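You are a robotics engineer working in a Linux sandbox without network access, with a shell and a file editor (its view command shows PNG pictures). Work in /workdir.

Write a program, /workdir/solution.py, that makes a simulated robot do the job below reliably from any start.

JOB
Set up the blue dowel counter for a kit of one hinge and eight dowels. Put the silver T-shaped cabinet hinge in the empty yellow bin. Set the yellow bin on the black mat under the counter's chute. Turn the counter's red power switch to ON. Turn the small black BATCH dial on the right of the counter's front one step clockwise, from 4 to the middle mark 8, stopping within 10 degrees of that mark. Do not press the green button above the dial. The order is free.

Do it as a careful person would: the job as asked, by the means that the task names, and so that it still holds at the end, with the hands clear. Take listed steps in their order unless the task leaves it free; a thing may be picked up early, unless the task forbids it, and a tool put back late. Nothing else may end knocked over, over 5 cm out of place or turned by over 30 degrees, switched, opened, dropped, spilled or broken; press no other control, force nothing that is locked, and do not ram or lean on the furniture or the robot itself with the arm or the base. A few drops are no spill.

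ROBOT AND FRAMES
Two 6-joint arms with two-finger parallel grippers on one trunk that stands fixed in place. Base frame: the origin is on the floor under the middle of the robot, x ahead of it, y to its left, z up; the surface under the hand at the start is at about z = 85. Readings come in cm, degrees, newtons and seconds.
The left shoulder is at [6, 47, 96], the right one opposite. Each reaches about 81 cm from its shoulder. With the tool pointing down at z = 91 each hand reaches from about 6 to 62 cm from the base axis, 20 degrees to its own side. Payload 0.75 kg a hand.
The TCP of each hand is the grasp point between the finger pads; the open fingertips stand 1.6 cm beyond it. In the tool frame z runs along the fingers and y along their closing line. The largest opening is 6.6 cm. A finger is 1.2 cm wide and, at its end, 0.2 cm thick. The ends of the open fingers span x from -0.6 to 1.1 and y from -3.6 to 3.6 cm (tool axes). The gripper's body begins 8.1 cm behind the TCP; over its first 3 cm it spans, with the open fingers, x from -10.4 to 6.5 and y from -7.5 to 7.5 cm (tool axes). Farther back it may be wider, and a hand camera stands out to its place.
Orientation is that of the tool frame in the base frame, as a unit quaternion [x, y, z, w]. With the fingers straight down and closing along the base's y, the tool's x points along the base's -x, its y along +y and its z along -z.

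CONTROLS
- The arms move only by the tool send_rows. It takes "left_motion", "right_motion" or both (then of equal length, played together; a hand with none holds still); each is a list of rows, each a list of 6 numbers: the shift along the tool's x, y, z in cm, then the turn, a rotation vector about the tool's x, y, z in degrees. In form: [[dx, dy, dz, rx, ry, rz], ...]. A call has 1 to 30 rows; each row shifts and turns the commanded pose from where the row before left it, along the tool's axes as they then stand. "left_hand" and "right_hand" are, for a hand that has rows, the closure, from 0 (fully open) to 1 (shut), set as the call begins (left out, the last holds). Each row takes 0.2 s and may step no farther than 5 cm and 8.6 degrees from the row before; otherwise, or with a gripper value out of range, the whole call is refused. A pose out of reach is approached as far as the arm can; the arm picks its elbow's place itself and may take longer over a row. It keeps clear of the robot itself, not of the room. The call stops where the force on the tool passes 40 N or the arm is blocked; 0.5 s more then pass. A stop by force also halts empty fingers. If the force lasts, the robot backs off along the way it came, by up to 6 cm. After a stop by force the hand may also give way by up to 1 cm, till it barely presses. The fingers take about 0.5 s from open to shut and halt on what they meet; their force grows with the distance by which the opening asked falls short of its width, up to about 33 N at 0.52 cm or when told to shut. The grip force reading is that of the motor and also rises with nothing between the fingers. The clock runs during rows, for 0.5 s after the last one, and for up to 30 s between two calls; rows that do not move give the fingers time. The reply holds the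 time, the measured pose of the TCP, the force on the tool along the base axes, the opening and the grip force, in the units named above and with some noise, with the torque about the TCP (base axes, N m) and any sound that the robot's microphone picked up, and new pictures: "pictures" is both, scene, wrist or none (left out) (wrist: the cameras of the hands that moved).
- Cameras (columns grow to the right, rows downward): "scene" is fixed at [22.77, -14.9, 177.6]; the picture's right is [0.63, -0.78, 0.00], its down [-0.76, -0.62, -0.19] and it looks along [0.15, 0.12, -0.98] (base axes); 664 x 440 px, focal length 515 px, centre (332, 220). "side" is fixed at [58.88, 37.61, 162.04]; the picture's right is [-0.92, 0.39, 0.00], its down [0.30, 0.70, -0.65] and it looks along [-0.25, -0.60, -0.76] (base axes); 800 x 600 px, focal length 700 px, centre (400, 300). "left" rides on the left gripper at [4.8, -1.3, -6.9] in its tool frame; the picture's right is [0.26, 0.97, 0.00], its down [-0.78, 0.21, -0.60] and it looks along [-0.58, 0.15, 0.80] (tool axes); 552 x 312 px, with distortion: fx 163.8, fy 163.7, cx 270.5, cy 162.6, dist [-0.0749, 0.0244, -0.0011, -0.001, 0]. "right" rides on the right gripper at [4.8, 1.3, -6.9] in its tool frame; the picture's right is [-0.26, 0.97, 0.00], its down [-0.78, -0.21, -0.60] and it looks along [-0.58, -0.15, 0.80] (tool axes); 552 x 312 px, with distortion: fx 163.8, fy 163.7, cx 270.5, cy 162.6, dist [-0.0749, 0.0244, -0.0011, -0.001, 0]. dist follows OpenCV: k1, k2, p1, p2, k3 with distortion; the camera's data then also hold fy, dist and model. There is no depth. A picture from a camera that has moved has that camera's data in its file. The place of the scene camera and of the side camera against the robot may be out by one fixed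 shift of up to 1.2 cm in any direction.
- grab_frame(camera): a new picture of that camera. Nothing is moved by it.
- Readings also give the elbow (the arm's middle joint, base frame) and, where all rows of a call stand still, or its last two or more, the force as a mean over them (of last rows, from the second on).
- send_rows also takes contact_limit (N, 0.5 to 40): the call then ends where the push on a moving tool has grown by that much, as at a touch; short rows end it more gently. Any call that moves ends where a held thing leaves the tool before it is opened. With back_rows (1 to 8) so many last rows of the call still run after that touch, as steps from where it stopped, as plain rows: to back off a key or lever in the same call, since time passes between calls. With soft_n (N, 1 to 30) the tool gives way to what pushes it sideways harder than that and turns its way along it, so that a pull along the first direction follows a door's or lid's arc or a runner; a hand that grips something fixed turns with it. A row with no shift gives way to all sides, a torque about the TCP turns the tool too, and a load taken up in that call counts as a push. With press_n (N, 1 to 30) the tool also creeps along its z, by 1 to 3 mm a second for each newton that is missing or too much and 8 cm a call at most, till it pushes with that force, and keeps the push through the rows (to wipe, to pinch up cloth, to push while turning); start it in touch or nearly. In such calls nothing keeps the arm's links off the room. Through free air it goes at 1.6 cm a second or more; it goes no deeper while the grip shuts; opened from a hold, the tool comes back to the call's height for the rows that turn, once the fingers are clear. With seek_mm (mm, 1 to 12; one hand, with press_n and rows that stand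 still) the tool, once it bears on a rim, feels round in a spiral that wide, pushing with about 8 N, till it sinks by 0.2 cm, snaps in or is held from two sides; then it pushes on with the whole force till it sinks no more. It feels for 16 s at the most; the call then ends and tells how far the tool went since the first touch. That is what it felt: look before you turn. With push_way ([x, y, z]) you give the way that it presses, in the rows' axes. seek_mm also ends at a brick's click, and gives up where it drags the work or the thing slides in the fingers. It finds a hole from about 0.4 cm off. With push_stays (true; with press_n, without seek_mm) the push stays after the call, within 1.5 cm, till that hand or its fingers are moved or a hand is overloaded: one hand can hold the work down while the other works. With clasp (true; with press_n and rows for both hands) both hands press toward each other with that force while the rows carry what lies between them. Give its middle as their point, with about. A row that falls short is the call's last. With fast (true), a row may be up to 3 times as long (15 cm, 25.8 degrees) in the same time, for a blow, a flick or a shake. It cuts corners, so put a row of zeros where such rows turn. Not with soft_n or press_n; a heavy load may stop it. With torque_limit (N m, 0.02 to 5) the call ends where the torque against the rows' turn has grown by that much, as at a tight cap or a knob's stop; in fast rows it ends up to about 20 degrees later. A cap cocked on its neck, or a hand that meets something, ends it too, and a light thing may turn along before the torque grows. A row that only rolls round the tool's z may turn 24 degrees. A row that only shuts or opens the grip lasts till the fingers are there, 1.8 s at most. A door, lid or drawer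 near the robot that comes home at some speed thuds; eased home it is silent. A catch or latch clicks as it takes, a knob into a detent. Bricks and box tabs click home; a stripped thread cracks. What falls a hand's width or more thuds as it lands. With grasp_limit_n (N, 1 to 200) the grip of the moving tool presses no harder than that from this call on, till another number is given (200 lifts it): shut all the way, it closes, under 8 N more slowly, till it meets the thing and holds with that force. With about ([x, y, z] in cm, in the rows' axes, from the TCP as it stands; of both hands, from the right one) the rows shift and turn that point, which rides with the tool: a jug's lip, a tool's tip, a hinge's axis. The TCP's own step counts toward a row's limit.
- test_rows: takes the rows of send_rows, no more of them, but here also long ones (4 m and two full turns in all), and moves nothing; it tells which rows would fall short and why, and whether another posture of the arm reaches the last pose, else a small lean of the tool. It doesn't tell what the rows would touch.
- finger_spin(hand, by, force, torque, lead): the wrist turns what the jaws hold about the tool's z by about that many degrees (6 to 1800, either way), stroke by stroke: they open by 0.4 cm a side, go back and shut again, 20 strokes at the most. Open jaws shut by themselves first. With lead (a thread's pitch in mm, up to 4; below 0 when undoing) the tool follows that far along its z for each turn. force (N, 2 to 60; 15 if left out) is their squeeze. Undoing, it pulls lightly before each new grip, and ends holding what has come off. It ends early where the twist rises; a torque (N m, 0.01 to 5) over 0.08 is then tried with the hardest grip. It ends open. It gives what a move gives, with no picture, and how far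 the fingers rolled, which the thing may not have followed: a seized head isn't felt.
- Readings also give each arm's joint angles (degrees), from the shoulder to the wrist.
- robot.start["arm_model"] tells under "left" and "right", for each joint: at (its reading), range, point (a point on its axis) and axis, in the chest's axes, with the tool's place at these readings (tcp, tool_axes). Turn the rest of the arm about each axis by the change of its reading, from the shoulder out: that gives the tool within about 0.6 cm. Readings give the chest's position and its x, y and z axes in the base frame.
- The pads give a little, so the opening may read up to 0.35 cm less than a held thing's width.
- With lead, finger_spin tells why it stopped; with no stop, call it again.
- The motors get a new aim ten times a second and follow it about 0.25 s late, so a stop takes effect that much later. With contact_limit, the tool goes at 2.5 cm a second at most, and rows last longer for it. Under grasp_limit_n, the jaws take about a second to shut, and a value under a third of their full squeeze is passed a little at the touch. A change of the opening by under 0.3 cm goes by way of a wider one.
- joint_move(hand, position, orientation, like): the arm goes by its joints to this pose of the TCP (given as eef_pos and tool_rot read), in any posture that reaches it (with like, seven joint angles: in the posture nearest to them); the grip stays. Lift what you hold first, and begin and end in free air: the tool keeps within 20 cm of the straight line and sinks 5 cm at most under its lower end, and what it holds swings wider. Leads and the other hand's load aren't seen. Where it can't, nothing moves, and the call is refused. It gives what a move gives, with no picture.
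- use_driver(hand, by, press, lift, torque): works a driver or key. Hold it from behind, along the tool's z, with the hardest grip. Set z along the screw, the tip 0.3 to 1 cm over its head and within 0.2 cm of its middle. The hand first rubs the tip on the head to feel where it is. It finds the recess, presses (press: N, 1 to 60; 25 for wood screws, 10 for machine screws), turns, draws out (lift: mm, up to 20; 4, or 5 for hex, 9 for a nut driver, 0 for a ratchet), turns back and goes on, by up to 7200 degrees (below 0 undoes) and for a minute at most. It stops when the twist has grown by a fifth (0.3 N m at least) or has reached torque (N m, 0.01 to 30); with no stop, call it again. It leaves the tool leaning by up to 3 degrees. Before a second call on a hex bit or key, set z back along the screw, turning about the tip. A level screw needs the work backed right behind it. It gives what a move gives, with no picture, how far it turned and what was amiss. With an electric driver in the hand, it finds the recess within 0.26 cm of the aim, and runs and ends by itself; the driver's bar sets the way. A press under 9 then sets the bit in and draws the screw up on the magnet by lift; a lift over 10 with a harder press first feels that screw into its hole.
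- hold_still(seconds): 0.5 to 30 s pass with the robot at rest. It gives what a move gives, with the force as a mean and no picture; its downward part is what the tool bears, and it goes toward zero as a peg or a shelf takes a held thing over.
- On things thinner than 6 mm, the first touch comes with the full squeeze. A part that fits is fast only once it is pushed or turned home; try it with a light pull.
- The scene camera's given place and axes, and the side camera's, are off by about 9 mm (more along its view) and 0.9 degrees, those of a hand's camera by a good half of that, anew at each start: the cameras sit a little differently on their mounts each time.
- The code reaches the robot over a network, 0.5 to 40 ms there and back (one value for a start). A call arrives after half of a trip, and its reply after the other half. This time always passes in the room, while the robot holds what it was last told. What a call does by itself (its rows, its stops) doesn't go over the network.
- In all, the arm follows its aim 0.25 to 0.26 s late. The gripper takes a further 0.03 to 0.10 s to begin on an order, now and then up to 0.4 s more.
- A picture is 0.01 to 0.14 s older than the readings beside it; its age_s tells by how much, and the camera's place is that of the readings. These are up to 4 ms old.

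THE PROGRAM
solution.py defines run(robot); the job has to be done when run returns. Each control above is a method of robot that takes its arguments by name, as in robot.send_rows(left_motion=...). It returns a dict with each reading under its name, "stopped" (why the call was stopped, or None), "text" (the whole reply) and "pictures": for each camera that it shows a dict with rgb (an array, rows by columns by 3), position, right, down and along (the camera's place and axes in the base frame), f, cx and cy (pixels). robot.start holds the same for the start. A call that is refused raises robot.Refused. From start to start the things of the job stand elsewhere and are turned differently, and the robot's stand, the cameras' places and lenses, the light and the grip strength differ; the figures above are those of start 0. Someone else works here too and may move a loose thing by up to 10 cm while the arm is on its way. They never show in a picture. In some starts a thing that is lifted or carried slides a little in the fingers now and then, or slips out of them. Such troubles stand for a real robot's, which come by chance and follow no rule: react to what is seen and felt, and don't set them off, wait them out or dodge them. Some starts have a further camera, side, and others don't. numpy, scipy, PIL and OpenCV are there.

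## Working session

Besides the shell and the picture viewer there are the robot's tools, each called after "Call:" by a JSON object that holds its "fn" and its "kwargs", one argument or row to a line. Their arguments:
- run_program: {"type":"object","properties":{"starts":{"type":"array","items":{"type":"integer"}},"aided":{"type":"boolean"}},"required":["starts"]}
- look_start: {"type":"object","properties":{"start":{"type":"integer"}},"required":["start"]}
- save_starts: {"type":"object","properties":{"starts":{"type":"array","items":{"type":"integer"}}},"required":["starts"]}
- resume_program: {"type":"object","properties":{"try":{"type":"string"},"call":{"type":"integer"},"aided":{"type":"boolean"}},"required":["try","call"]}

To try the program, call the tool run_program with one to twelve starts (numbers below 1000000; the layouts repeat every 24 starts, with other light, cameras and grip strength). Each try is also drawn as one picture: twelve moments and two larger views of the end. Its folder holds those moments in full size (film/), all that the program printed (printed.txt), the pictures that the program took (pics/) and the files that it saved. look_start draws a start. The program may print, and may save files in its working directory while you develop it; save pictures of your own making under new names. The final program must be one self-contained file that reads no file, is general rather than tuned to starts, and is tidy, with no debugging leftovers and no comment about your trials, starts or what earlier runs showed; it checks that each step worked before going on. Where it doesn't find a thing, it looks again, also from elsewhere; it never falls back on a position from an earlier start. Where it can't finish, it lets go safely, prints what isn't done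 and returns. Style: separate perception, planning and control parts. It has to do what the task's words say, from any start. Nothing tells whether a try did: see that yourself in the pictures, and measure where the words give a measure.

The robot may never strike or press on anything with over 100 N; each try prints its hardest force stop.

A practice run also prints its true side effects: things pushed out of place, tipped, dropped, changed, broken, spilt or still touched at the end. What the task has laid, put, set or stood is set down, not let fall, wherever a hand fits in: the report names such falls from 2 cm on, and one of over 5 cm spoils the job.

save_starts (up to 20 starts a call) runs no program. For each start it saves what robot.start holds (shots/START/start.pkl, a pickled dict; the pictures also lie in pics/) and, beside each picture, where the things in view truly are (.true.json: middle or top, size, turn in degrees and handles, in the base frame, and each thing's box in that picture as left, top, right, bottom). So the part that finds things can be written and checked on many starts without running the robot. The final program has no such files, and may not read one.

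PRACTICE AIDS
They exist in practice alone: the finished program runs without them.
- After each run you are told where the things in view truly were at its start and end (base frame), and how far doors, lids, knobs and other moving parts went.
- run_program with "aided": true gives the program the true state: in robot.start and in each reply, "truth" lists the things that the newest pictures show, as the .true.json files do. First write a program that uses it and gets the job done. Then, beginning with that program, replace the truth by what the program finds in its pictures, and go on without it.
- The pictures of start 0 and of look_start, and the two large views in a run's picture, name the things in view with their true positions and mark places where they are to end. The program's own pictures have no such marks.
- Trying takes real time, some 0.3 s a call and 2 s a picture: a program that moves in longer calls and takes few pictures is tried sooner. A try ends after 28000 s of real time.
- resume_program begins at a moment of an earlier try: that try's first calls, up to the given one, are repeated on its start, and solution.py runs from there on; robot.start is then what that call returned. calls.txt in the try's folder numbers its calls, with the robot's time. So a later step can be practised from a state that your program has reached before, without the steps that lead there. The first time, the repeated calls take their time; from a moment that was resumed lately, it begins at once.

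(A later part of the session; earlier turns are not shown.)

View /workdir/dev/m0.jpg

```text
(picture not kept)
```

Call:
{"fn": "run_program", "kwargs": {
  "starts": [0,2,5,6,7,10,19,20],
  "aided": true
}}

```text
start 0: the program ran to its end; ended at 220 s after 200 calls; force stops 0; side effects: none; picture: runs/006_start0/film.png
truly, at the start (base frame, cm): cup hinge middle [42.6, -9.1, 86.5], turned -48.0 degrees; counting bin middle [44.9, 9.3, 87.5], turned 80.0 degrees; dowel counter mat top [44.8, -15.0, 85.8], turned -90.0 degrees; dowel counter power switch middle [54.5, -3.5, 99.0], turned to 0.0 degrees (shut 0.0, open 90.0); dowel counter batch dial middle [54.5, -26.5, 99.0], turned to 0.0 degrees (shut 0.0, open 120.0); dowel counter count button middle [54.8, -28.0, 107.5], slid to -0.0 (shut 0.0, open 0.5); cup hinge cup middle [39.0, -5.2, 86.5], turned to -0.0 degrees (shut 0.0, open 100.0); angle bracket middle [37.2, 30.0, 86.8], turned -147.0 degrees; angle bracket middle [44.2, 32.3, 86.8], turned -115.0 degrees; angle bracket middle [39.9, 34.1, 86.8], turned 25.0 degrees; kit a bag middle [41.8, -47.0, 85.2]
truly, at the end (base frame, cm): cup hinge middle [46.7, 9.3, 86.2], turned -9.0 degrees; counting bin middle [44.9, 9.3, 87.5], turned 80.0 degrees; dowel counter mat top [44.8, -15.0, 85.8], turned -90.0 degrees; dowel counter power switch middle [54.5, -3.5, 99.0], turned to 89.9 degrees (shut 0.0, open 90.0); dowel counter batch dial middle [54.5, -26.5, 99.0], turned to 59.8 degrees (shut 0.0, open 120.0); counting scale article dial middle [38.6, 51.0, 93.8], turned to 0.0 degrees (shut 0.0, open 120.0); kit a bag middle [41.8, -47.0, 85.2]; angle bracket middle [39.9, 34.1, 86.8], turned 25.0 degrees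; dowel counter count button middle [54.8, -28.0, 107.5], slid to -0.0 (shut 0.0, open 0.5); angle bracket middle [37.2, 30.0, 86.8], turned -147.0 degrees; sealer arm middle [57.8, -78.8, 102.6], turned to -0.0 degrees (shut 0.0, open 24.0); angle bracket middle [44.2, 32.3, 86.8], turned -115.0 degrees
truly, parts that move: dowel counter power switch turns from 0 (shut) to 90 (open) degrees: 0 at the start, 0 to 89.9 on the way, 89.9 at the end; dowel counter batch dial turns from 0 (shut) to 120 (open) degrees: 0 at the start, 0 to 59.8 on the way, 59.8 at the end; dowel counter count button slides from 0 (shut) to 5 (open) mm: -0 at the start, -0 to -0 on the way, -0 at the end; cup hinge cup turns from 0 (shut) to 100 (open) degrees: -0 at the start, -0 to 0.5 on the way, 0.4 at the end; counting scale article dial turns from 0 (shut) to 120 (open) degrees: 0 at the start, 0 to 0 on the way, 0 at the end; counting scale tare button slides from 0 (shut) to 5 (open) mm: -0 at the start, -0 to -0 on the way, -0 at the end; scale pan slides from -3 (shut) to 14 (open) mm: -0 at the start, -0 to -0 on the way, -0 at the end; sealer arm turns from 0 (shut) to 24 (open) degrees: -0 at the start, -0 to -0 on the way, -0 at the end
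the bin isn't where it was
the bin isn't where it was

start 2: the program ran to its end; ended at 201 s after 179 calls; force stops 0; side effects: none; picture: runs/006_start2/film.png
truly, at the start (base frame, cm): cup hinge middle [42.8, -14.2, 86.5], turned 120.0 degrees; counting bin middle [43.2, 3.0, 87.5], turned 37.0 degrees; dowel counter mat top [44.8, -20.0, 85.8], turned -90.0 degrees; dowel counter power switch middle [54.5, -8.5, 99.0], turned to 0.0 degrees (shut 0.0, open 90.0); dowel counter batch dial middle [54.5, -31.5, 99.0], turned to 0.0 degrees (shut 0.0, open 120.0); dowel counter count button middle [54.8, -33.0, 107.5], slid to -0.0 (shut 0.0, open 0.5); cup hinge cup middle [45.5, -18.8, 86.5], turned to -0.0 degrees (shut 0.0, open 100.0); angle bracket middle [37.2, 25.0, 86.8], turned -147.0 degrees; angle bracket middle [44.2, 27.3, 86.8], turned -115.0 degrees; kit a bag middle [41.8, -52.0, 85.2]; angle bracket middle [39.9, 29.1, 86.8], turned 25.0 degrees
truly, at the end (base frame, cm): cup hinge middle [44.0, -18.3, 86.9], turned 80.0 degrees; counting bin middle [43.7, -19.9, 88.3], turned -90.0 degrees; dowel counter mat top [44.8, -20.0, 85.8], turned -90.0 degrees; dowel counter power switch middle [54.5, -8.5, 99.0], turned to 90.0 degrees (shut 0.0, open 90.0); dowel counter batch dial middle [54.5, -31.5, 99.0], turned to 59.9 degrees (shut 0.0, open 120.0); counting scale article dial middle [38.6, 46.0, 93.8], turned to 0.0 degrees (shut 0.0, open 120.0); counting scale tare button middle [38.8, 65.0, 93.5], slid to -0.0 (shut 0.0, open 0.5); kit a bag middle [41.8, -52.0, 85.2]; scale pan middle [55.8, 55.0, 94.6], slid to -0.0 (shut -0.3, open 1.4); dowel counter count button middle [54.8, -33.0, 107.5],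 slid to -0.0 (shut 0.0, open 0.5); angle bracket middle [39.9, 29.1, 86.8], turned 25.0 degrees; sealer arm middle [57.8, -83.8, 102.6], turned to -0.0 degrees (shut 0.0, open 24.0); angle bracket middle [37.2, 25.0, 86.8], turned -147.0 degrees; angle bracket middle [44.2, 27.3, 86.8], turned -115.0 degrees
truly, parts that move: dowel counter power switch turns from 0 (shut) to 90 (open) degrees: 0 at the start, 0 to 90 on the way, 90 at the end; dowel counter batch dial turns from 0 (shut) to 120 (open) degrees: 0 at the start, 0 to 59.9 on the way, 59.9 at the end; dowel counter count button slides from 0 (shut) to 5 (open) mm: -0 at the start, -0 to -0 on the way, -0 at the end; cup hinge cup turns from 0 (shut) to 100 (open) degrees: -0 at the start, -0 to -0 on the way, 0 at the end; counting scale article dial turns from 0 (shut) to 120 (open) degrees: 0 at the start, 0 to 0 on the way, 0 at the end; counting scale tare button slides from 0 (shut) to 5 (open) mm: -0 at the start, -0 to -0 on the way, -0 at the end; scale pan slides from -3 (shut) to 14 (open) mm: -0 at the start, -0 to -0 on the way, -0 at the end; sealer arm turns from 0 (shut) to 24 (open) degrees: -0 at the start, -0 to -0 on the way, -0 at the end

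start 5: the program ran to its end; ended at 228 s after 198 calls; force stops 0; side effects: none; picture: runs/006_start5/film.png
truly, at the start (base frame, cm): cup hinge middle [38.3, -0.2, 86.5], turned -120.0 degrees; counting bin middle [54.4, 25.1, 87.5], turned -149.0 degrees; dowel counter mat top [44.8, -5.0, 85.8], turned -90.0 degrees; dowel counter power switch middle [54.5, 6.5, 99.0], turned to 0.0 degrees (shut 0.0, open 90.0); dowel counter batch dial middle [54.5, -16.5, 99.0], turned to 0.0 degrees (shut 0.0, open 120.0); dowel counter count button middle [54.8, -18.0, 107.5], slid to -0.0 (shut 0.0, open 0.5); cup hinge cup middle [41.0, 4.4, 86.5], turned to -0.0 degrees (shut 0.0, open 100.0); angle bracket middle [37.2, 40.0, 86.8], turned -147.0 degrees; angle bracket middle [44.2, 42.3, 86.8], turned -115.0 degrees; angle bracket middle [39.9, 44.1, 86.8], turned 25.0 degrees; kit a bag middle [41.8, -37.0, 85.2]
truly, at the end (base frame, cm): cup hinge middle [40.3, -1.3, 86.6], turned -113.0 degrees; counting bin middle [44.6, -5.3, 89.3], turned -91.0 degrees; dowel counter mat top [44.8, -5.0, 85.8], turned -90.0 degrees; dowel counter power switch middle [54.5, 6.5, 99.0], turned to 90.0 degrees (shut 0.0, open 90.0); dowel counter batch dial middle [54.5, -16.5, 99.0], turned to 59.4 degrees (shut 0.0, open 120.0); counting scale article dial middle [38.6, 61.0, 93.8], turned to 0.0 degrees (shut 0.0, open 120.0); angle bracket middle [39.9, 44.1, 86.8], turned 25.0 degrees; angle bracket middle [37.2, 40.0, 86.8], turned -147.0 degrees; counting scale tare button middle [38.8, 80.0, 93.5], slid to -0.0 (shut 0.0, open 0.5); sealer arm middle [57.8, -68.8, 102.6], turned to -0.0 degrees (shut 0.0, open 24.0); angle bracket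 middle [44.2, 42.3, 86.8], turned -115.0 degrees; scale pan middle [55.8, 70.0, 94.6], slid to -0.0 (shut -0.3, open 1.4); kit a bag middle [41.8, -37.0, 85.2]
truly, parts that move: dowel counter power switch turns from 0 (shut) to 90 (open) degrees: 0 at the start, 0 to 90 on the way, 90 at the end; dowel counter batch dial turns from 0 (shut) to 120 (open) degrees: 0 at the start, 0 to 59.4 on the way, 59.4 at the end; dowel counter count button slides from 0 (shut) to 5 (open) mm: -0 at the start, -0 to -0 on the way, -0 at the end; cup hinge cup turns from 0 (shut) to 100 (open) degrees: -0 at the start, -0 to 0.8 on the way, 0.8 at the end; counting scale article dial turns from 0 (shut) to 120 (open) degrees: 0 at the start, 0 to 0 on the way, 0 at the end; scale pan slides from -3 (shut) to 14 (open) mm: -0 at the start, -0 to -0 on the way, -0 at the end; counting scale tare button slides from 0 (shut) to 5 (open) mm: -0 at the start, -0 to -0 on the way, -0 at the end; sealer arm turns from 0 (shut) to 24 (open) degrees: -0 at the start, -0 to -0 on the way, -0 at the end
the fingers missed the hinge
the fingers missed the hinge

start 6: the program ran to its end; ended at 186 s after 164 calls; force stops 0; side effects: none; picture: runs/006_start6/film.png
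truly, at the start (base frame, cm): cup hinge middle [50.7, -14.3, 86.5], turned 177.0 degrees; counting bin middle [47.9, 9.8, 87.5], turned -30.0 degrees; dowel counter mat top [54.8, -15.0, 85.8], turned -90.0 degrees; dowel counter power switch middle [64.5, -3.5, 99.0], turned to 0.0 degrees (shut 0.0, open 90.0); dowel counter batch dial middle [64.5, -26.5, 99.0], turned to 0.0 degrees (shut 0.0, open 120.0); dowel counter count button middle [64.8, -28.0, 107.5], slid to -0.0 (shut 0.0, open 0.5); cup hinge cup middle [56.0, -14.6, 86.5], turned to -0.0 degrees (shut 0.0, open 100.0); angle bracket middle [47.2, 30.0, 86.8], turned -147.0 degrees; angle bracket middle [54.2, 32.3, 86.8], turned -115.0 degrees; angle bracket middle [49.9, 34.1, 86.8], turned 25.0 degrees; kit a bag middle [51.8, -47.0, 85.2]
truly, at the end (base frame, cm): cup hinge middle [47.1, 8.9, 86.1], turned -121.0 degrees; counting bin middle [47.9, 9.8, 87.5], turned -30.0 degrees; dowel counter mat top [54.8, -15.0, 85.8], turned -90.0 degrees; dowel counter power switch middle [64.5, -3.5, 99.0], turned to 90.0 degrees (shut 0.0, open 90.0); dowel counter batch dial middle [64.5, -26.5, 99.0], turned to 59.8 degrees (shut 0.0, open 120.0); counting scale tare button middle [48.8, 70.0, 93.5], slid to -0.0 (shut 0.0, open 0.5); kit a bag middle [51.8, -47.0, 85.2]; angle bracket middle [49.9, 34.1, 86.8], turned 25.0 degrees; angle bracket middle [47.2, 30.0, 86.8], turned -147.0 degrees; scale pan middle [65.8, 60.0, 94.6], slid to -0.0 (shut -0.3, open 1.4)
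truly, parts that move: dowel counter power switch turns from 0 (shut) to 90 (open) degrees: 0 at the start, 0 to 90 on the way, 90 at the end; dowel counter batch dial turns from 0 (shut) to 120 (open) degrees: 0 at the start, 0 to 59.8 on the way, 59.8 at the end; dowel counter count button slides from 0 (shut) to 5 (open) mm: -0 at the start, -0 to -0 on the way, -0 at the end; cup hinge cup turns from 0 (shut) to 100 (open) degrees: -0 at the start, -0 to -0 on the way, 0 at the end; counting scale tare button slides from 0 (shut) to 5 (open) mm: -0 at the start, -0 to -0 on the way, -0 at the end; scale pan slides from -3 (shut) to 14 (open) mm: -0 at the start, -0 to -0 on the way, -0 at the end; sealer arm turns from 0 (shut) to 24 (open) degrees: -0 at the start, -0 to -0 on the way, -0 at the end
the bin isn't where it was
the bin isn't where it was

start 7: the program ran to its end; ended at 230 s after 199 calls; force stops 0; side effects: none; picture: runs/006_start7/film.png
truly, at the start (base frame, cm): cup hinge middle [36.8, -13.6, 86.5], turned 146.0 degrees; counting bin middle [42.4, 13.9, 87.5], turned -56.0 degrees; dowel counter mat top [44.8, -15.0, 85.8], turned -90.0 degrees; dowel counter power switch middle [54.5, -3.5, 99.0], turned to 0.0 degrees (shut 0.0, open 90.0); dowel counter batch dial middle [54.5, -26.5, 99.0], turned to 0.0 degrees (shut 0.0, open 120.0); dowel counter count button middle [54.8, -28.0, 107.5], slid to -0.0 (shut 0.0, open 0.5); cup hinge cup middle [41.2, -16.5, 86.5], turned to -0.0 degrees (shut 0.0, open 100.0); angle bracket middle [37.2, 30.0, 86.8], turned -147.0 degrees; angle bracket middle [44.2, 32.3, 86.8], turned -115.0 degrees; angle bracket middle [39.9, 34.1, 86.8], turned 25.0 degrees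; kit a bag middle [41.8, -47.0, 85.2]
truly, at the end (base frame, cm): cup hinge middle [42.0, -14.2, 86.9], turned 180.0 degrees; counting bin middle [44.2, -14.9, 88.3], turned -91.0 degrees; dowel counter mat top [44.8, -15.0, 85.8], turned -90.0 degrees; dowel counter power switch middle [54.5, -3.5, 99.0], turned to 90.0 degrees (shut 0.0, open 90.0); dowel counter batch dial middle [54.5, -26.5, 99.0], turned to 59.8 degrees (shut 0.0, open 120.0); counting scale article dial middle [38.6, 51.0, 93.8], turned to 0.0 degrees (shut 0.0, open 120.0); kit a bag middle [41.8, -47.0, 85.2]; scale pan middle [55.8, 60.0, 94.6], slid to -0.0 (shut -0.3, open 1.4); angle bracket middle [39.9, 34.1, 86.8], turned 25.0 degrees; dowel counter count button middle [54.8, -28.0, 107.5], slid to -0.0 (shut 0.0, open 0.5); angle bracket middle [37.2, 30.0, 86.8], turned -147.0 degrees; sealer arm middle [57.8, -78.8, 102.6], turned to -0.0 degrees (shut 0.0, open 24.0); angle bracket middle [44.2, 32.3, 86.8], turned -115.0 degrees
truly, parts that move: dowel counter power switch turns from 0 (shut) to 90 (open) degrees: 0 at the start, 0 to 90 on the way, 90 at the end; dowel counter batch dial turns from 0 (shut) to 120 (open) degrees: 0 at the start, 0 to 59.8 on the way, 59.8 at the end; dowel counter count button slides from 0 (shut) to 5 (open) mm: -0 at the start, -0 to -0 on the way, -0 at the end; cup hinge cup turns from 0 (shut) to 100 (open) degrees: -0 at the start, -0 to -0 on the way, 0 at the end; counting scale article dial turns from 0 (shut) to 120 (open) degrees: 0 at the start, 0 to 0 on the way, 0 at the end; scale pan slides from -3 (shut) to 14 (open) mm: -0 at the start, -0 to -0 on the way, -0 at the end; sealer arm turns from 0 (shut) to 24 (open) degrees: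 -0 at the start, -0 to -0 on the way, -0 at the end; counting scale tare button slides from 0 (shut) to 5 (open) mm: -0 at the start, -0 to -0 on the way, -0 at the end

start 10: the program ran to its end; ended at 204 s after 185 calls; force stops 0; side effects: none; picture: runs/006_start10/film.png
truly, at the start (base frame, cm): cup hinge middle [47.7, 4.7, 86.5], turned -39.0 degrees; counting bin middle [47.1, 22.5, 87.5], turned 20.0 degrees; dowel counter mat top [49.8, 0.0, 85.8], turned -90.0 degrees; dowel counter power switch middle [59.4, 11.5, 99.0], turned to 0.0 degrees (shut 0.0, open 90.0); dowel counter batch dial middle [59.5, -11.5, 99.0], turned to 0.0 degrees (shut 0.0, open 120.0); cup hinge cup middle [43.6, 8.1, 86.5], turned to -0.0 degrees (shut 0.0, open 100.0); dowel counter count button middle [59.8, -13.0, 107.5], slid to -0.0 (shut 0.0, open 0.5); angle bracket middle [42.1, 45.0, 86.8], turned -147.0 degrees; kit a bag middle [46.8, -32.0, 85.2]; angle bracket middle [49.2, 47.3, 86.8], turned -115.0 degrees; angle bracket middle [44.9, 49.1, 86.8], turned 25.0 degrees
truly, at the end (base frame, cm): cup hinge middle [50.1, 2.1, 86.9], turned 80.0 degrees; counting bin middle [50.0, 0.0, 88.3], turned 91.0 degrees; dowel counter mat top [49.8, 0.0, 85.8], turned -90.0 degrees; dowel counter power switch middle [59.4, 11.5, 99.0], turned to 89.2 degrees (shut 0.0, open 90.0); dowel counter batch dial middle [59.5, -11.5, 99.0], turned to 59.9 degrees (shut 0.0, open 120.0); angle bracket middle [42.1, 45.0, 86.8], turned -147.0 degrees; angle bracket middle [44.9, 49.1, 86.8], turned 25.0 degrees; angle bracket middle [49.2, 47.3, 86.8], turned -115.0 degrees; sealer arm middle [62.8, -63.8, 102.6], turned to -0.0 degrees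 (shut 0.0, open 24.0); kit a bag middle [46.8, -32.0, 85.2]
truly, parts that move: dowel counter power switch turns from 0 (shut) to 90 (open) degrees: 0 at the start, 0 to 89.2 on the way, 89.2 at the end; dowel counter batch dial turns from 0 (shut) to 120 (open) degrees: 0 at the start, 0 to 59.9 on the way, 59.9 at the end; cup hinge cup turns from 0 (shut) to 100 (open) degrees: -0 at the start, -0 to -0 on the way, 0 at the end; dowel counter count button slides from 0 (shut) to 5 (open) mm: -0 at the start, -0 to -0 on the way, -0 at the end; counting scale article dial turns from 0 (shut) to 120 (open) degrees: 0 at the start, 0 to 0 on the way, 0 at the end; counting scale tare button slides from 0 (shut) to 5 (open) mm: -0 at the start, -0 to -0 on the way, -0 at the end; scale pan slides from -3 (shut) to 14 (open) mm: -0 at the start, -0 to -0 on the way, -0 at the end; sealer arm turns from 0 (shut) to 24 (open) degrees: -0 at the start, -0 to -0 on the way, -0 at the end

start 19: the program ran to its end; ended at 224 s after 192 calls; force stops 0; side effects: none; picture: runs/006_start19/film.png
truly, at the start (base frame, cm): cup hinge middle [44.4, -31.0, 86.5], turned 34.0 degrees; counting bin middle [44.1, -4.2, 87.5], turned 110.0 degrees; dowel counter mat top [44.8, -25.0, 85.8], turned -90.0 degrees; dowel counter power switch middle [54.5, -13.5, 99.0], turned to 0.0 degrees (shut 0.0, open 90.0); dowel counter batch dial middle [54.5, -36.5, 99.0], turned to 0.0 degrees (shut 0.0, open 120.0); counting scale article dial middle [38.6, 41.0, 93.8], turned to 0.0 degrees (shut 0.0, open 120.0); counting scale tare button middle [38.8, 60.0, 93.5], slid to -0.0 (shut 0.0, open 0.5); scale pan middle [55.8, 50.0, 94.6], slid to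 -0.0 (shut -0.3, open 1.4); dowel counter count button middle [54.8, -38.0, 107.5], slid to -0.0 (shut 0.0, open 0.5); cup hinge cup middle [40.1, -34.0, 86.5], turned to -0.0 degrees (shut 0.0, open 100.0); angle bracket middle [39.9, 24.1, 86.8], turned 25.0 degrees; kit a bag middle [41.8, -57.0, 85.2]; angle bracket middle [44.2, 22.3, 86.8], turned -115.0 degrees; angle bracket middle [37.2, 20.0, 86.8], turned -147.0 degrees
truly, at the end (base frame, cm): cup hinge middle [45.7, -23.1, 86.9], turned 60.0 degrees; counting bin middle [44.7, -25.3, 88.3], turned 89.0 degrees; dowel counter mat top [44.8, -25.0, 85.8], turned -90.0 degrees; dowel counter power switch middle [54.5, -13.5, 99.0], turned to 90.0 degrees (shut 0.0, open 90.0); dowel counter batch dial middle [54.5, -36.5, 99.0], turned to 59.7 degrees (shut 0.0, open 120.0); counting scale tare button middle [38.8, 60.0, 93.5], slid to -0.0 (shut 0.0, open 0.5); counting scale article dial middle [38.6, 41.0, 93.8], turned to 0.0 degrees (shut 0.0, open 120.0); dowel counter count button middle [54.8, -38.0, 107.5], slid to -0.0 (shut 0.0, open 0.5); kit a bag middle [41.8, -57.0, 85.2]; scale pan middle [55.8, 50.0, 94.6], slid to -0.0 (shut -0.3, open 1.4); cup hinge cup middle [43.0, -27.7, 86.9], turned to 0.0 degrees (shut 0.0, open 100.0)
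truly, parts that move: dowel counter power switch turns from 0 (shut) to 90 (open) degrees: 0 at the start, 0 to 90 on the way, 90 at the end; dowel counter batch dial turns from 0 (shut) to 120 (open) degrees: 0 at the start, 0 to 59.8 on the way, 59.7 at the end; counting scale article dial turns from 0 (shut) to 120 (open) degrees: 0 at the start, 0 to 0 on the way, 0 at the end; counting scale tare button slides from 0 (shut) to 5 (open) mm: -0 at the start, -0 to -0 on the way, -0 at the end; scale pan slides from -3 (shut) to 14 (open) mm: -0 at the start, -0 to -0 on the way, -0 at the end; dowel counter count button slides from 0 (shut) to 5 (open) mm: -0 at the start, -0 to -0 on the way, -0 at the end; cup hinge cup turns from 0 (shut) to 100 (open) degrees: -0 at the start, -0 to -0 on the way, 0 at the end; sealer arm turns from 0 (shut) to 24 (open) degrees: -0 at the start, -0 to -0 on the way, -0 at the end
the right arm stopped: stopped in row 11 (right hand): the held thing left the tool; the commanded pose is now the measured one

start 20: the program ran to its end; ended at 158 s after 144 calls; force stops 0; side effects: none; picture: runs/006_start20/film.png
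truly, at the start (base frame, cm): cup hinge middle [46.9, -15.9, 86.5], turned -151.0 degrees; counting bin middle [47.0, 10.1, 87.5], turned -88.0 degrees; dowel counter mat top [49.8, -10.0, 85.8], turned -90.0 degrees; dowel counter power switch middle [59.5, 1.5, 99.0], turned to 0.0 degrees (shut 0.0, open 90.0); dowel counter batch dial middle [59.5, -21.5, 99.0], turned to 0.0 degrees (shut 0.0, open 120.0); dowel counter count button middle [59.8, -23.0, 107.5], slid to -0.0 (shut 0.0, open 0.5); cup hinge cup middle [51.5, -13.3, 86.5], turned to -0.0 degrees (shut 0.0, open 100.0); angle bracket middle [42.2, 35.0, 86.8], turned -147.0 degrees; kit a bag middle [46.8, -42.0, 85.2]; angle bracket middle [49.2, 37.3, 86.8], turned -115.0 degrees; angle bracket middle [44.9, 39.1, 86.8], turned 25.0 degrees
truly, at the end (base frame, cm): cup hinge middle [46.9, -15.9, 86.5], turned -151.0 degrees; counting bin middle [47.0, 10.1, 87.5], turned -88.0 degrees; dowel counter mat top [49.8, -10.0, 85.8], turned -90.0 degrees; dowel counter power switch middle [59.5, 1.5, 99.0], turned to 90.0 degrees (shut 0.0, open 90.0); dowel counter batch dial middle [59.5, -21.5, 99.0], turned to 60.5 degrees (shut 0.0, open 120.0); counting scale article dial middle [43.6, 56.0, 93.8], turned to 0.0 degrees (shut 0.0, open 120.0); counting scale tare button middle [43.8, 75.0, 93.5], slid to -0.0 (shut 0.0, open 0.5); angle bracket middle [44.9, 39.1, 86.8], turned 25.0 degrees; angle bracket middle [42.2, 35.0, 86.8], turned -147.0 degrees; kit a bag middle [46.8, -42.0, 85.2]; scale pan middle [60.8, 65.0, 94.6], slid to -0.0 (shut -0.3, open 1.4); angle bracket middle [49.2, 37.3, 86.8], turned -115.0 degrees; sealer arm middle [62.8, -73.8, 102.6], turned to -0.0 degrees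 (shut 0.0, open 24.0)
truly, parts that move: dowel counter power switch turns from 0 (shut) to 90 (open) degrees: 0 at the start, 0 to 90 on the way, 90 at the end; dowel counter batch dial turns from 0 (shut) to 120 (open) degrees: 0 at the start, 0 to 60.5 on the way, 60.5 at the end; dowel counter count button slides from 0 (shut) to 5 (open) mm: -0 at the start, -0 to -0 on the way, -0 at the end; cup hinge cup turns from 0 (shut) to 100 (open) degrees: -0 at the start, -0 to -0 on the way, -0 at the end; counting scale article dial turns from 0 (shut) to 120 (open) degrees: 0 at the start, 0 to 0 on the way, 0 at the end; counting scale tare button slides from 0 (shut) to 5 (open) mm: -0 at the start, -0 to -0 on the way, -0 at the end; scale pan slides from -3 (shut) to 14 (open) mm: -0 at the start, -0 to -0 on the way, -0 at the end; sealer arm turns from 0 (shut) to 24 (open) degrees: -0 at the start, -0 to -0 on the way, -0 at the end
no hand can move the hinge
no hand can move the hinge
the bin isn't where it was
the bin isn't where it was
```

```bash
cd /workdir/runs; for i in 0 6 20; do echo == $i; grep -A9 "plan bin" 006_start$i/dev.txt | head -8| cut -c1-150; done; echo == 5; grep -A32 "plan hinge" 006_start5/dev.txt | grep -v swing | head -22 | cut -c1-150; echo == 19;  grep -B6 -A12 "left the tool" 006_start19/dev.txt | head -24| cut -c1-220; for i in 0 2 5 6 7 10 19 20; do grep -E "mount|counter #" 006_start$i/dev.txt | tr -d '\n' | cut -c1-220; echo; grep -A3 mount 006_start$i/dev.txt | grep look | cut -c1-140; done
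```

```text
== 0
 plan bin right cost 3.7 z [ 0.63 -0.1  -0.77] y [-0.16 -0.99  0.  ] goal [-11.2   0.    0.8] 0 0.6s
   r grip 3.4 gap 3.38 f 0.0 F [1.6, 0.6, 2.1]
   t137 r swing 2 to [ 71.  48.  46. -41.  79. -94.] at [-17.8  18.7   8.8] dq [-0.2  0.8 -0.9  0.3 -0.2 -0.2]
  look #39 r sup 1.00 n 13  st [ 0.6  0.2 -0.  -0.  -0.2  0.1 -0.1  0.7  1.5 -0.5]
  bin [39, 40, 41] [-10.78  24.61  -0.  ] 170 true [-10.9  24.3   2.5] -10 1.5s
  hinge [-9.4 24.8  0.3] 173 sc 0.48 true [-9.1 24.3  1.2] 171 0.7s
 SETBACK the bin isn't where it was
   t149 r swing 2 to [-20. -30. 100.   0.  95.  -0.] at [-27.5 -39.8  30.9] dq [ 0.1  0.1  0.1 -0.3 -0.2  0.4]
== 6
 plan bin right cost 10.1 z [ 0.28  0.45 -0.85] y [-0.85  0.53 -0.  ] goal [-11.2   0.    0.8] 0 0.7s
   r grip 3.4 gap 3.39 f 0.1 F [-0.6, 0.2, -2.0]
   t115 r swing 2 to [60. 41. 56. -1. 50.  4.] at [-26.9  23.8   9.6] dq [ 0.   0.4 -0.5  0.2  0.2 -0.4]
  look #34 r sup 0.67 n 2  st [ 1.3  0.3  0.1  0.1 -0.   0.1  0.2 -0.5  0.8 -0.3]
  bin [34, 35, 36] [-18.17  24.91  -0.  ] -120 true [-17.9  24.8   2.5] -120 1.4s
  hinge [-18.6  24.    0.3] 59 sc 0.49 true [-18.7  23.9   1.1] 59 0.7s
 SETBACK the bin isn't where it was
   t125 r swing 2 to [-20. -30. 100.  -0.  94.   1.] at [-37.5 -40.   30.9] dq [-0.4  0.1 -0.1  0.5  0.5 -0.6]
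== 20
 plan bin left cost 7.2 z [ 0.01 -0.64 -0.77] y [ 1.    0.02 -0.  ] goal [-11.2   0.    0.8] 180 2.1s
   t73 l swing 1 to [-20. -30. 100.   0.  70.  -0.] at [-25.5  65.3  34.9] dq [ 0.   0.   0.1 -0.3 -0.3  0.4]
   t75 l swing 1 to [-20. -30. 100.   0.  31.  -0.] at [-19.1  67.6  46.4] dq [ 0.   0.   0.1 -0.5 -0.3  0.3]
   t77 l swing 1 to [ 10. -30. 100.   0.  60.  -0.] at [-21.7  48.8  37.5] dq [ 0.2  0.   0.1 -0.5  0.2  0.3]
  mount sup 0.87 d [ 0.22  0.04 -0.12]
   t81 l swing 1 to [ 70.  22.  78. -47.  54.  71.] at [-24.9   5.8  18.3] dq [ 0.   0.2  0.1 -0.4 -0.1 -0. ]
  look #27 l sup 0.77 n 256 surprise 3.44 8.7 ok True left [0.28 0.9 ] st [-0.   2.2 -0.1 -0.2 -1.  -0.   0.3  3.7  0.4  5.2]
   t84 l swing 1 to [ 70.  22.  78. -47.  53. 131.] at [-24.8   8.7  17.1] dq [-0.1  0.1 -0.1 -0.4  0.2 -0. ]
== 5
 plan hinge left cost 4.6 z [ 0.43 -0.05 -0.9 ] y [ 0.8  -0.45  0.41] goal [-2.95 28.64  0.3 ] 42 3.6s
  mount sup 0.86 d [ 0.27 -0.32 -1.32]
  look #23 l sup 0.85 n 309 surprise 2.42 3.6 ok True left [0.08 0.21] st [ 1.   0.6 -0.1 -0.  -1.3  0.1  0.1  0.2 -1.   2.5]
  look #24 l sup 0.99 n 276 surprise 0.38 0.4 ok True left [0.16 0.35] st [ 1.2  0.5 -0.1 -0.  -1.4  0.1  0.   0.2 -0.9  2.5]
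   l grip 4.4 gap 4.4 f 0.1 F [6.5, -15.7, 1.6]
  look #25 l sup 0.79 n 109 surprise 0.29 0.2 ok True left [0.08 0.22] st [ 1.2  0.6 -0.  -0.  -1.4  0.2  0.1  0.3 -1.1  2.5]
  bin [25, 26, 27] [-1.57 30.64 -0.  ] 121 true [-1.4 30.1  2.5] 121 1.4s
  hinge [-17.6   4.6   0.8] 61 sc 0.80 true [-17.5   4.8   1.5] 60 0.7s
   t93 l follow 4 at [-18.4   5.8   5. ] err [ 0.1  -0.1   0.17] 0.5 dq [-0.1 -0.   0.3  0.4 -0.  -0.5] F [-7.9, 14.7, 1.0] trim [-0.  -0.   0.2  0.3 
   t94 l follow 1 at [-18.4   5.8   4.7] err [ 0.07 -0.07 -0.1 ] 0.3 dq [ 0.1 -0.2  0.3 -0.3  0.1  0.4] F [0.5, -2.6, 5.4] trim [ 0.1 -0.2  0.4  0.   
   t95 l follow 3 at [-18.    5.9   3.8] err [-0.13  0.04  0.16] 0.2 dq [-0.1  0.2 -0.   0.  -0.4 -0.2] F [0.4, -0.5, 4.6] trim [-0.  -0.   0.3  0.  -
   t96 l follow 3 at [-17.6   5.9   3.1] err [0.06 0.1  0.08] 0.2 dq [ 0.1  0.2 -0.2 -0.1  0.   0.3] F [-10.3, 18.1, 0.0] trim [ 0.   0.1  0.2 -0.  -0
  look #28 l sup 0.99 n 69 surprise 0.30 0.8 ok True left [0.18 0.71] st [ 1.3  0.6 -0.1 -0.1 -1.2  0.1  0.1  0.1 -0.9  2.7]
   l grip 0 gap 0.0 f 24.5 F [-4.6, 5.6, 3.8]
   t99 l follow 2 at [-17.5   5.8   4.1] err [ 0.19  0.03 -0.11] 0.1 dq [ 0.2 -0.2  0.   0.1  0.3  0. ] F [-0.6, -0.3, -8.6] trim [ 0.2 -0.   0.2  0. 
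  look #29 l sup 0.90 n 52 surprise 0.26 1.3 ok True left [0.22 1.04] st [ 1.3  0.5 -0.1 -0.1 -1.2  0.1  0.1  0.  -0.6  2.7]
 SETBACK the fingers missed the hinge
  bin [30, 31] [-1.35 30.14  0.  ] 121 true [-1.4 30.1  2.5] 121 1.2s
  hinge [-16.8   4.    0.8] 66 sc 0.79 true [-16.5   4.3   1.5] 66 0.7s
 plan hinge left cost 6.0 z [ 0.37 -0.17 -0.91] y [-0.83  0.38 -0.41] goal [-1.54 27.71  0.3 ] 81 5.9s
   l grip 4.4 gap 4.36 f 0.0 F [2.8, 2.0, -2.4]
  look #32 l sup 0.92 n 33  st [ 1.3  0.5 -0.1 -0.1 -1.2  0.1  0.1  0.  -0.6  2.7]
== 19
   t70 r follow 3 at [-13.   -7.3   3.4] err [ 0.15  0.05 -0.02] 0.4 dq [ 0.1 -0.1  0.1 -0.3  0.3  0.2] F [2.4, -0.2, 7.4] trim [ 0.   0.1  0.  -0.1  0.2  0.2]
   t71 r follow 2 at [-13.1  -7.3   2.9] err [-0.04 -0.12  0.05] 0.3 dq [ 0.1  0.2 -0.2  0.2  0.1 -0.3] F [3.0, -0.9, 7.1] trim [ 0.1  0.2 -0.1  0.   0.3 -0. ]
  look #23 r sup 1.00 n 31  st [-1.4  0.4 -0.1 -0.2  0.2 -0.1 -0.2 -0.4 -0.7  1.9]
   r grip 0 gap 1.62 f 27.5 F [-2.2, -1.9, 3.7]
   t73 r follow 3 at [-13.2  -7.3   3.8] err [-0.11 -0.05 -0.26] 0.7 dq [-0.  -0.4  0.1  0.2 -0.4  0. ] F [0.1, 0.6, -10.6] trim [ 0.  -0.1 -0.   0.2  0.   0. ]
  look #24 r sup 1.00 n 31  st [-1.4  0.4 -0.1 -0.2  0.2 -0.1 -0.2 -0.4 -0.7  1.9]
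   !! send_rows stopped in row 11 (right hand): the held thing left the tool; the commanded pose is now the measured one ['t: 76.2', 'stopped in row 11 (right hand): the held thing left the tool; the commanded pose is no
 SETBACK the right arm stopped: stopped in row 11 (right hand): the held thing left the tool; the commanded pose is now the measured one
   t81 r swing 1 to [-20. -30. 100.   0.  95.   0.] at [-27.7 -30.   31. ] dq [-0.2  0.  -0.1 -0.3  0.3 -0.3]
  bin [25, 26] [-11.68  20.94  -0.  ] 20 true [-11.7  20.8   2.5] 20 1.2s
  hinge [-15.   -5.4   0.8] -146 sc 0.76 true [-15.   -5.5   1.5] -145 0.7s
 plan hinge right cost 6.0 z [ 0.07  0.21 -0.98] y [ 0.56 -0.82 -0.14] goal [-11.59  23.01   0.3 ] -100 1.7s
   r grip 4.4 gap 4.39 f 0.0 F [-0.1, 3.1, -3.4]
   t92 r swing 1 to [ 17.   2. 116.  13.  56. 155.] at [-16.9  -7.8   7.4] dq [ 0.1 -0.   0.3 -0.1 -0.3  0.2]
  look #27 r sup 1.00 n 53 surprise 0.16 0.4 ok True left [0.1  0.31] st [-1.4  0.4 -0.1 -0.1  0.2 -0.1 -0.2 -0.4 -0.7  1.9]
  bin [27, 28, 29] [-11.67  20.96  -0.  ] 20 true [-11.7  20.8   2.5] 20 1.4s
  hinge [-15.2  -5.4   0.8] -146 sc 0.68 true [-15.   -5.5   1.5] -145 0.7s
   t96 r follow 4 at [-17.   -7.3   4.9] err [-0.03 -0.05  0.11] 0.2 dq [ 0.1  0.2 -0.  -0.1 -0.2  0.3] F [1.9, -0.1, 6.8] trim [ 0.1  0.  -0.   0.2 -0.1  0.2]
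   t97 r follow 3 at [-16.9  -7.    3.4] err [-0.   -0.03 -0.05] 0.2 dq [ 0.1 -0.  -0.1 -0.2  0.1  0.2] F [1.8, -0.3, 6.6] trim [ 0.2  0.  -0.1  0.  -0.1  0.3]
   t98 r follow 2 at [-16.9  -6.8   2.9] err [ 0.01 -0.03  0.02] 0.2 dq [ 0.1 -0.   0.1 -0.1 -0.2 -0. ] F [2.3, -0.9, 6.3] trim [ 0.3 -0.  -0.  -0.  -0.2  0.3]
  counter #2 scene [-56.    14.45 -85.  ] 0 sup 0.97 n 312  counter #3 side [-55.46  15.75 -85.  ] -0 sup 0.92 n 114  mount sup 0.88 d [-0.68 -0.02 -0.21]  mount sup 1.00 d [-0.07  0.64  0.22]

  look #9 r sup 0.98 n 400 surprise 0.51 1.3 ok True left [0.02 0.05] st [ 0.2  0.  -0.  -0.  -0.2  0.2  0.2  0.2  0.8 -0.2]
  look #23 l sup 0.86 n 337 surprise 1.71 3.9 ok True left [0.07 0.17] st [ 0.5  0.  -0.   0.  -0.7  0.3  0.3  2.   1.9  0.7]
  counter #2 scene [-54.58  20.8  -85.  ] -0 sup 0.99 n 321  counter #3 side [-55.72  19.23 -85.  ] 1 sup 0.80 n 141  mount sup 0.69 d [-0.28 -0.26  0.75]

  look #9 r sup 0.95 n 366 surprise 1.38 9.3 ok True left [0.52 1.01] st [-1.3  0.2  0.1  0.1  1.1 -0.2 -0.3 -4.9 -0.7 -4.4]
  counter #2 scene [-57.93   4.08 -85.  ] -0 sup 0.96 n 270  counter #3 side [-56.06   6.33 -85.  ] 0 sup 0.86 n 174  mount sup 0.83 d [-0.29  0.81 -0.75]  mount sup 0.86 d [ 0.27 -0.32 -1.32]

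  look #9 r sup 0.91 n 325 surprise 1.59 4.4 ok True left [0.1  0.44] st [ 1.6  0.  -0.   0.2 -0.3  0.2  0.1  3.1 -1.8 -2.4]
  look #23 l sup 0.85 n 309 surprise 2.42 3.6 ok True left [0.08 0.21] st [ 1.   0.6 -0.1 -0.  -1.3  0.1  0.1  0.2 -1.   2.5]
  counter #2 scene [-67.04  14.67 -85.  ] 0 sup 0.99 n 291  counter #3 side [-66.58  17.15 -85.  ] -0 sup 0.89 n 223  mount sup 0.92 d [ 0.23 -0.11  0.18]

  look #9 r sup 0.98 n 407 surprise 1.18 1.2 ok True left [0.11 0.22] st [ 0.9  0.2  0.  -0.  -0.4  0.1  0.  -0.4  0.5 -0.8]
  counter #2 scene [-57.79  14.99 -85.  ] -0 sup 0.96 n 229  counter #3 side None sup 0.64 n 88  mount sup 0.88 d [ 0.19 -0.37 -0.41]  mount sup 0.83 d [-0.34 -0.3  -0.33]

  look #8 r sup 0.94 n 393 surprise 1.29 3.0 ok True left [0.11 0.37] st [ 1.3 -0.5 -0.1  0.2 -0.4  0.2  0.2  2.3 -1.6 -0.3]
  look #20 l sup 0.81 n 334 surprise 2.11 5.0 ok True left [0.17 0.52] st [ 1.4  0.3 -0.  -0.2 -1.1  0.1  0.   2.8 -1.5  2.3]
  counter #2 scene [-62.97   0.82 -85.  ] -0 sup 0.95 n 265  counter #3 side [-61.9    2.18 -85.  ] -0 sup 0.83 n 217  mount sup 0.68 d [-0.03  0.12 -0.5 ]  mount sup 0.94 d [-0.01  0.44 -0.39]

  look #9 r sup 0.88 n 328 surprise 1.84 4.8 ok True left [0.15 0.41] st [ 0.6  0.1 -0.1 -0.  -0.4  0.2  0.  -3.  -2.2 -1.5]
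  look #23 l sup 0.89 n 331 surprise 2.34 1.8 ok True left [0.13 0.38] st [ 1.8 -0.2 -0.  -0.1 -0.8  0.3  0.2  1.3  0.2 -0.7]
  counter #2 scene [-54.68  24.53 -85.  ] 0 sup 0.94 n 290  counter #3 side [-54.49  25.46 -85.  ] -1 sup 0.79 n 168  mount sup 0.86 d [ 0.27 -0.21 -0.03]

  look #9 r sup 0.98 n 338 surprise 1.58 2.2 ok True left [0.17 0.42] st [-1.4  0.2 -0.  -0.1  0.3 -0.1 -0.  -0.5 -0.9  1.9]
  counter #2 scene [-60.96   7.82 -85.  ] -0 sup 1.00 n 332  counter #3 side [-59.43   9.86 -85.  ] -0 sup 0.77 n 228  mount sup 0.83 d [ 0.65 -0.81 -0.44]  mount sup 0.87 d [ 0.22  0.04 -0.12]

  look #9 r sup 0.92 n 337 surprise 1.61 4.7 ok True left [0.14 0.43] st [ 1.   1.   0.   0.   0.4  0.3  0.2  2.5  0.8 -3.4]
  look #27 l sup 0.77 n 256 surprise 3.44 8.7 ok True left [0.28 0.9 ] st [-0.   2.2 -0.1 -0.2 -1.  -0.   0.3  3.7  0.4  5.2]
```

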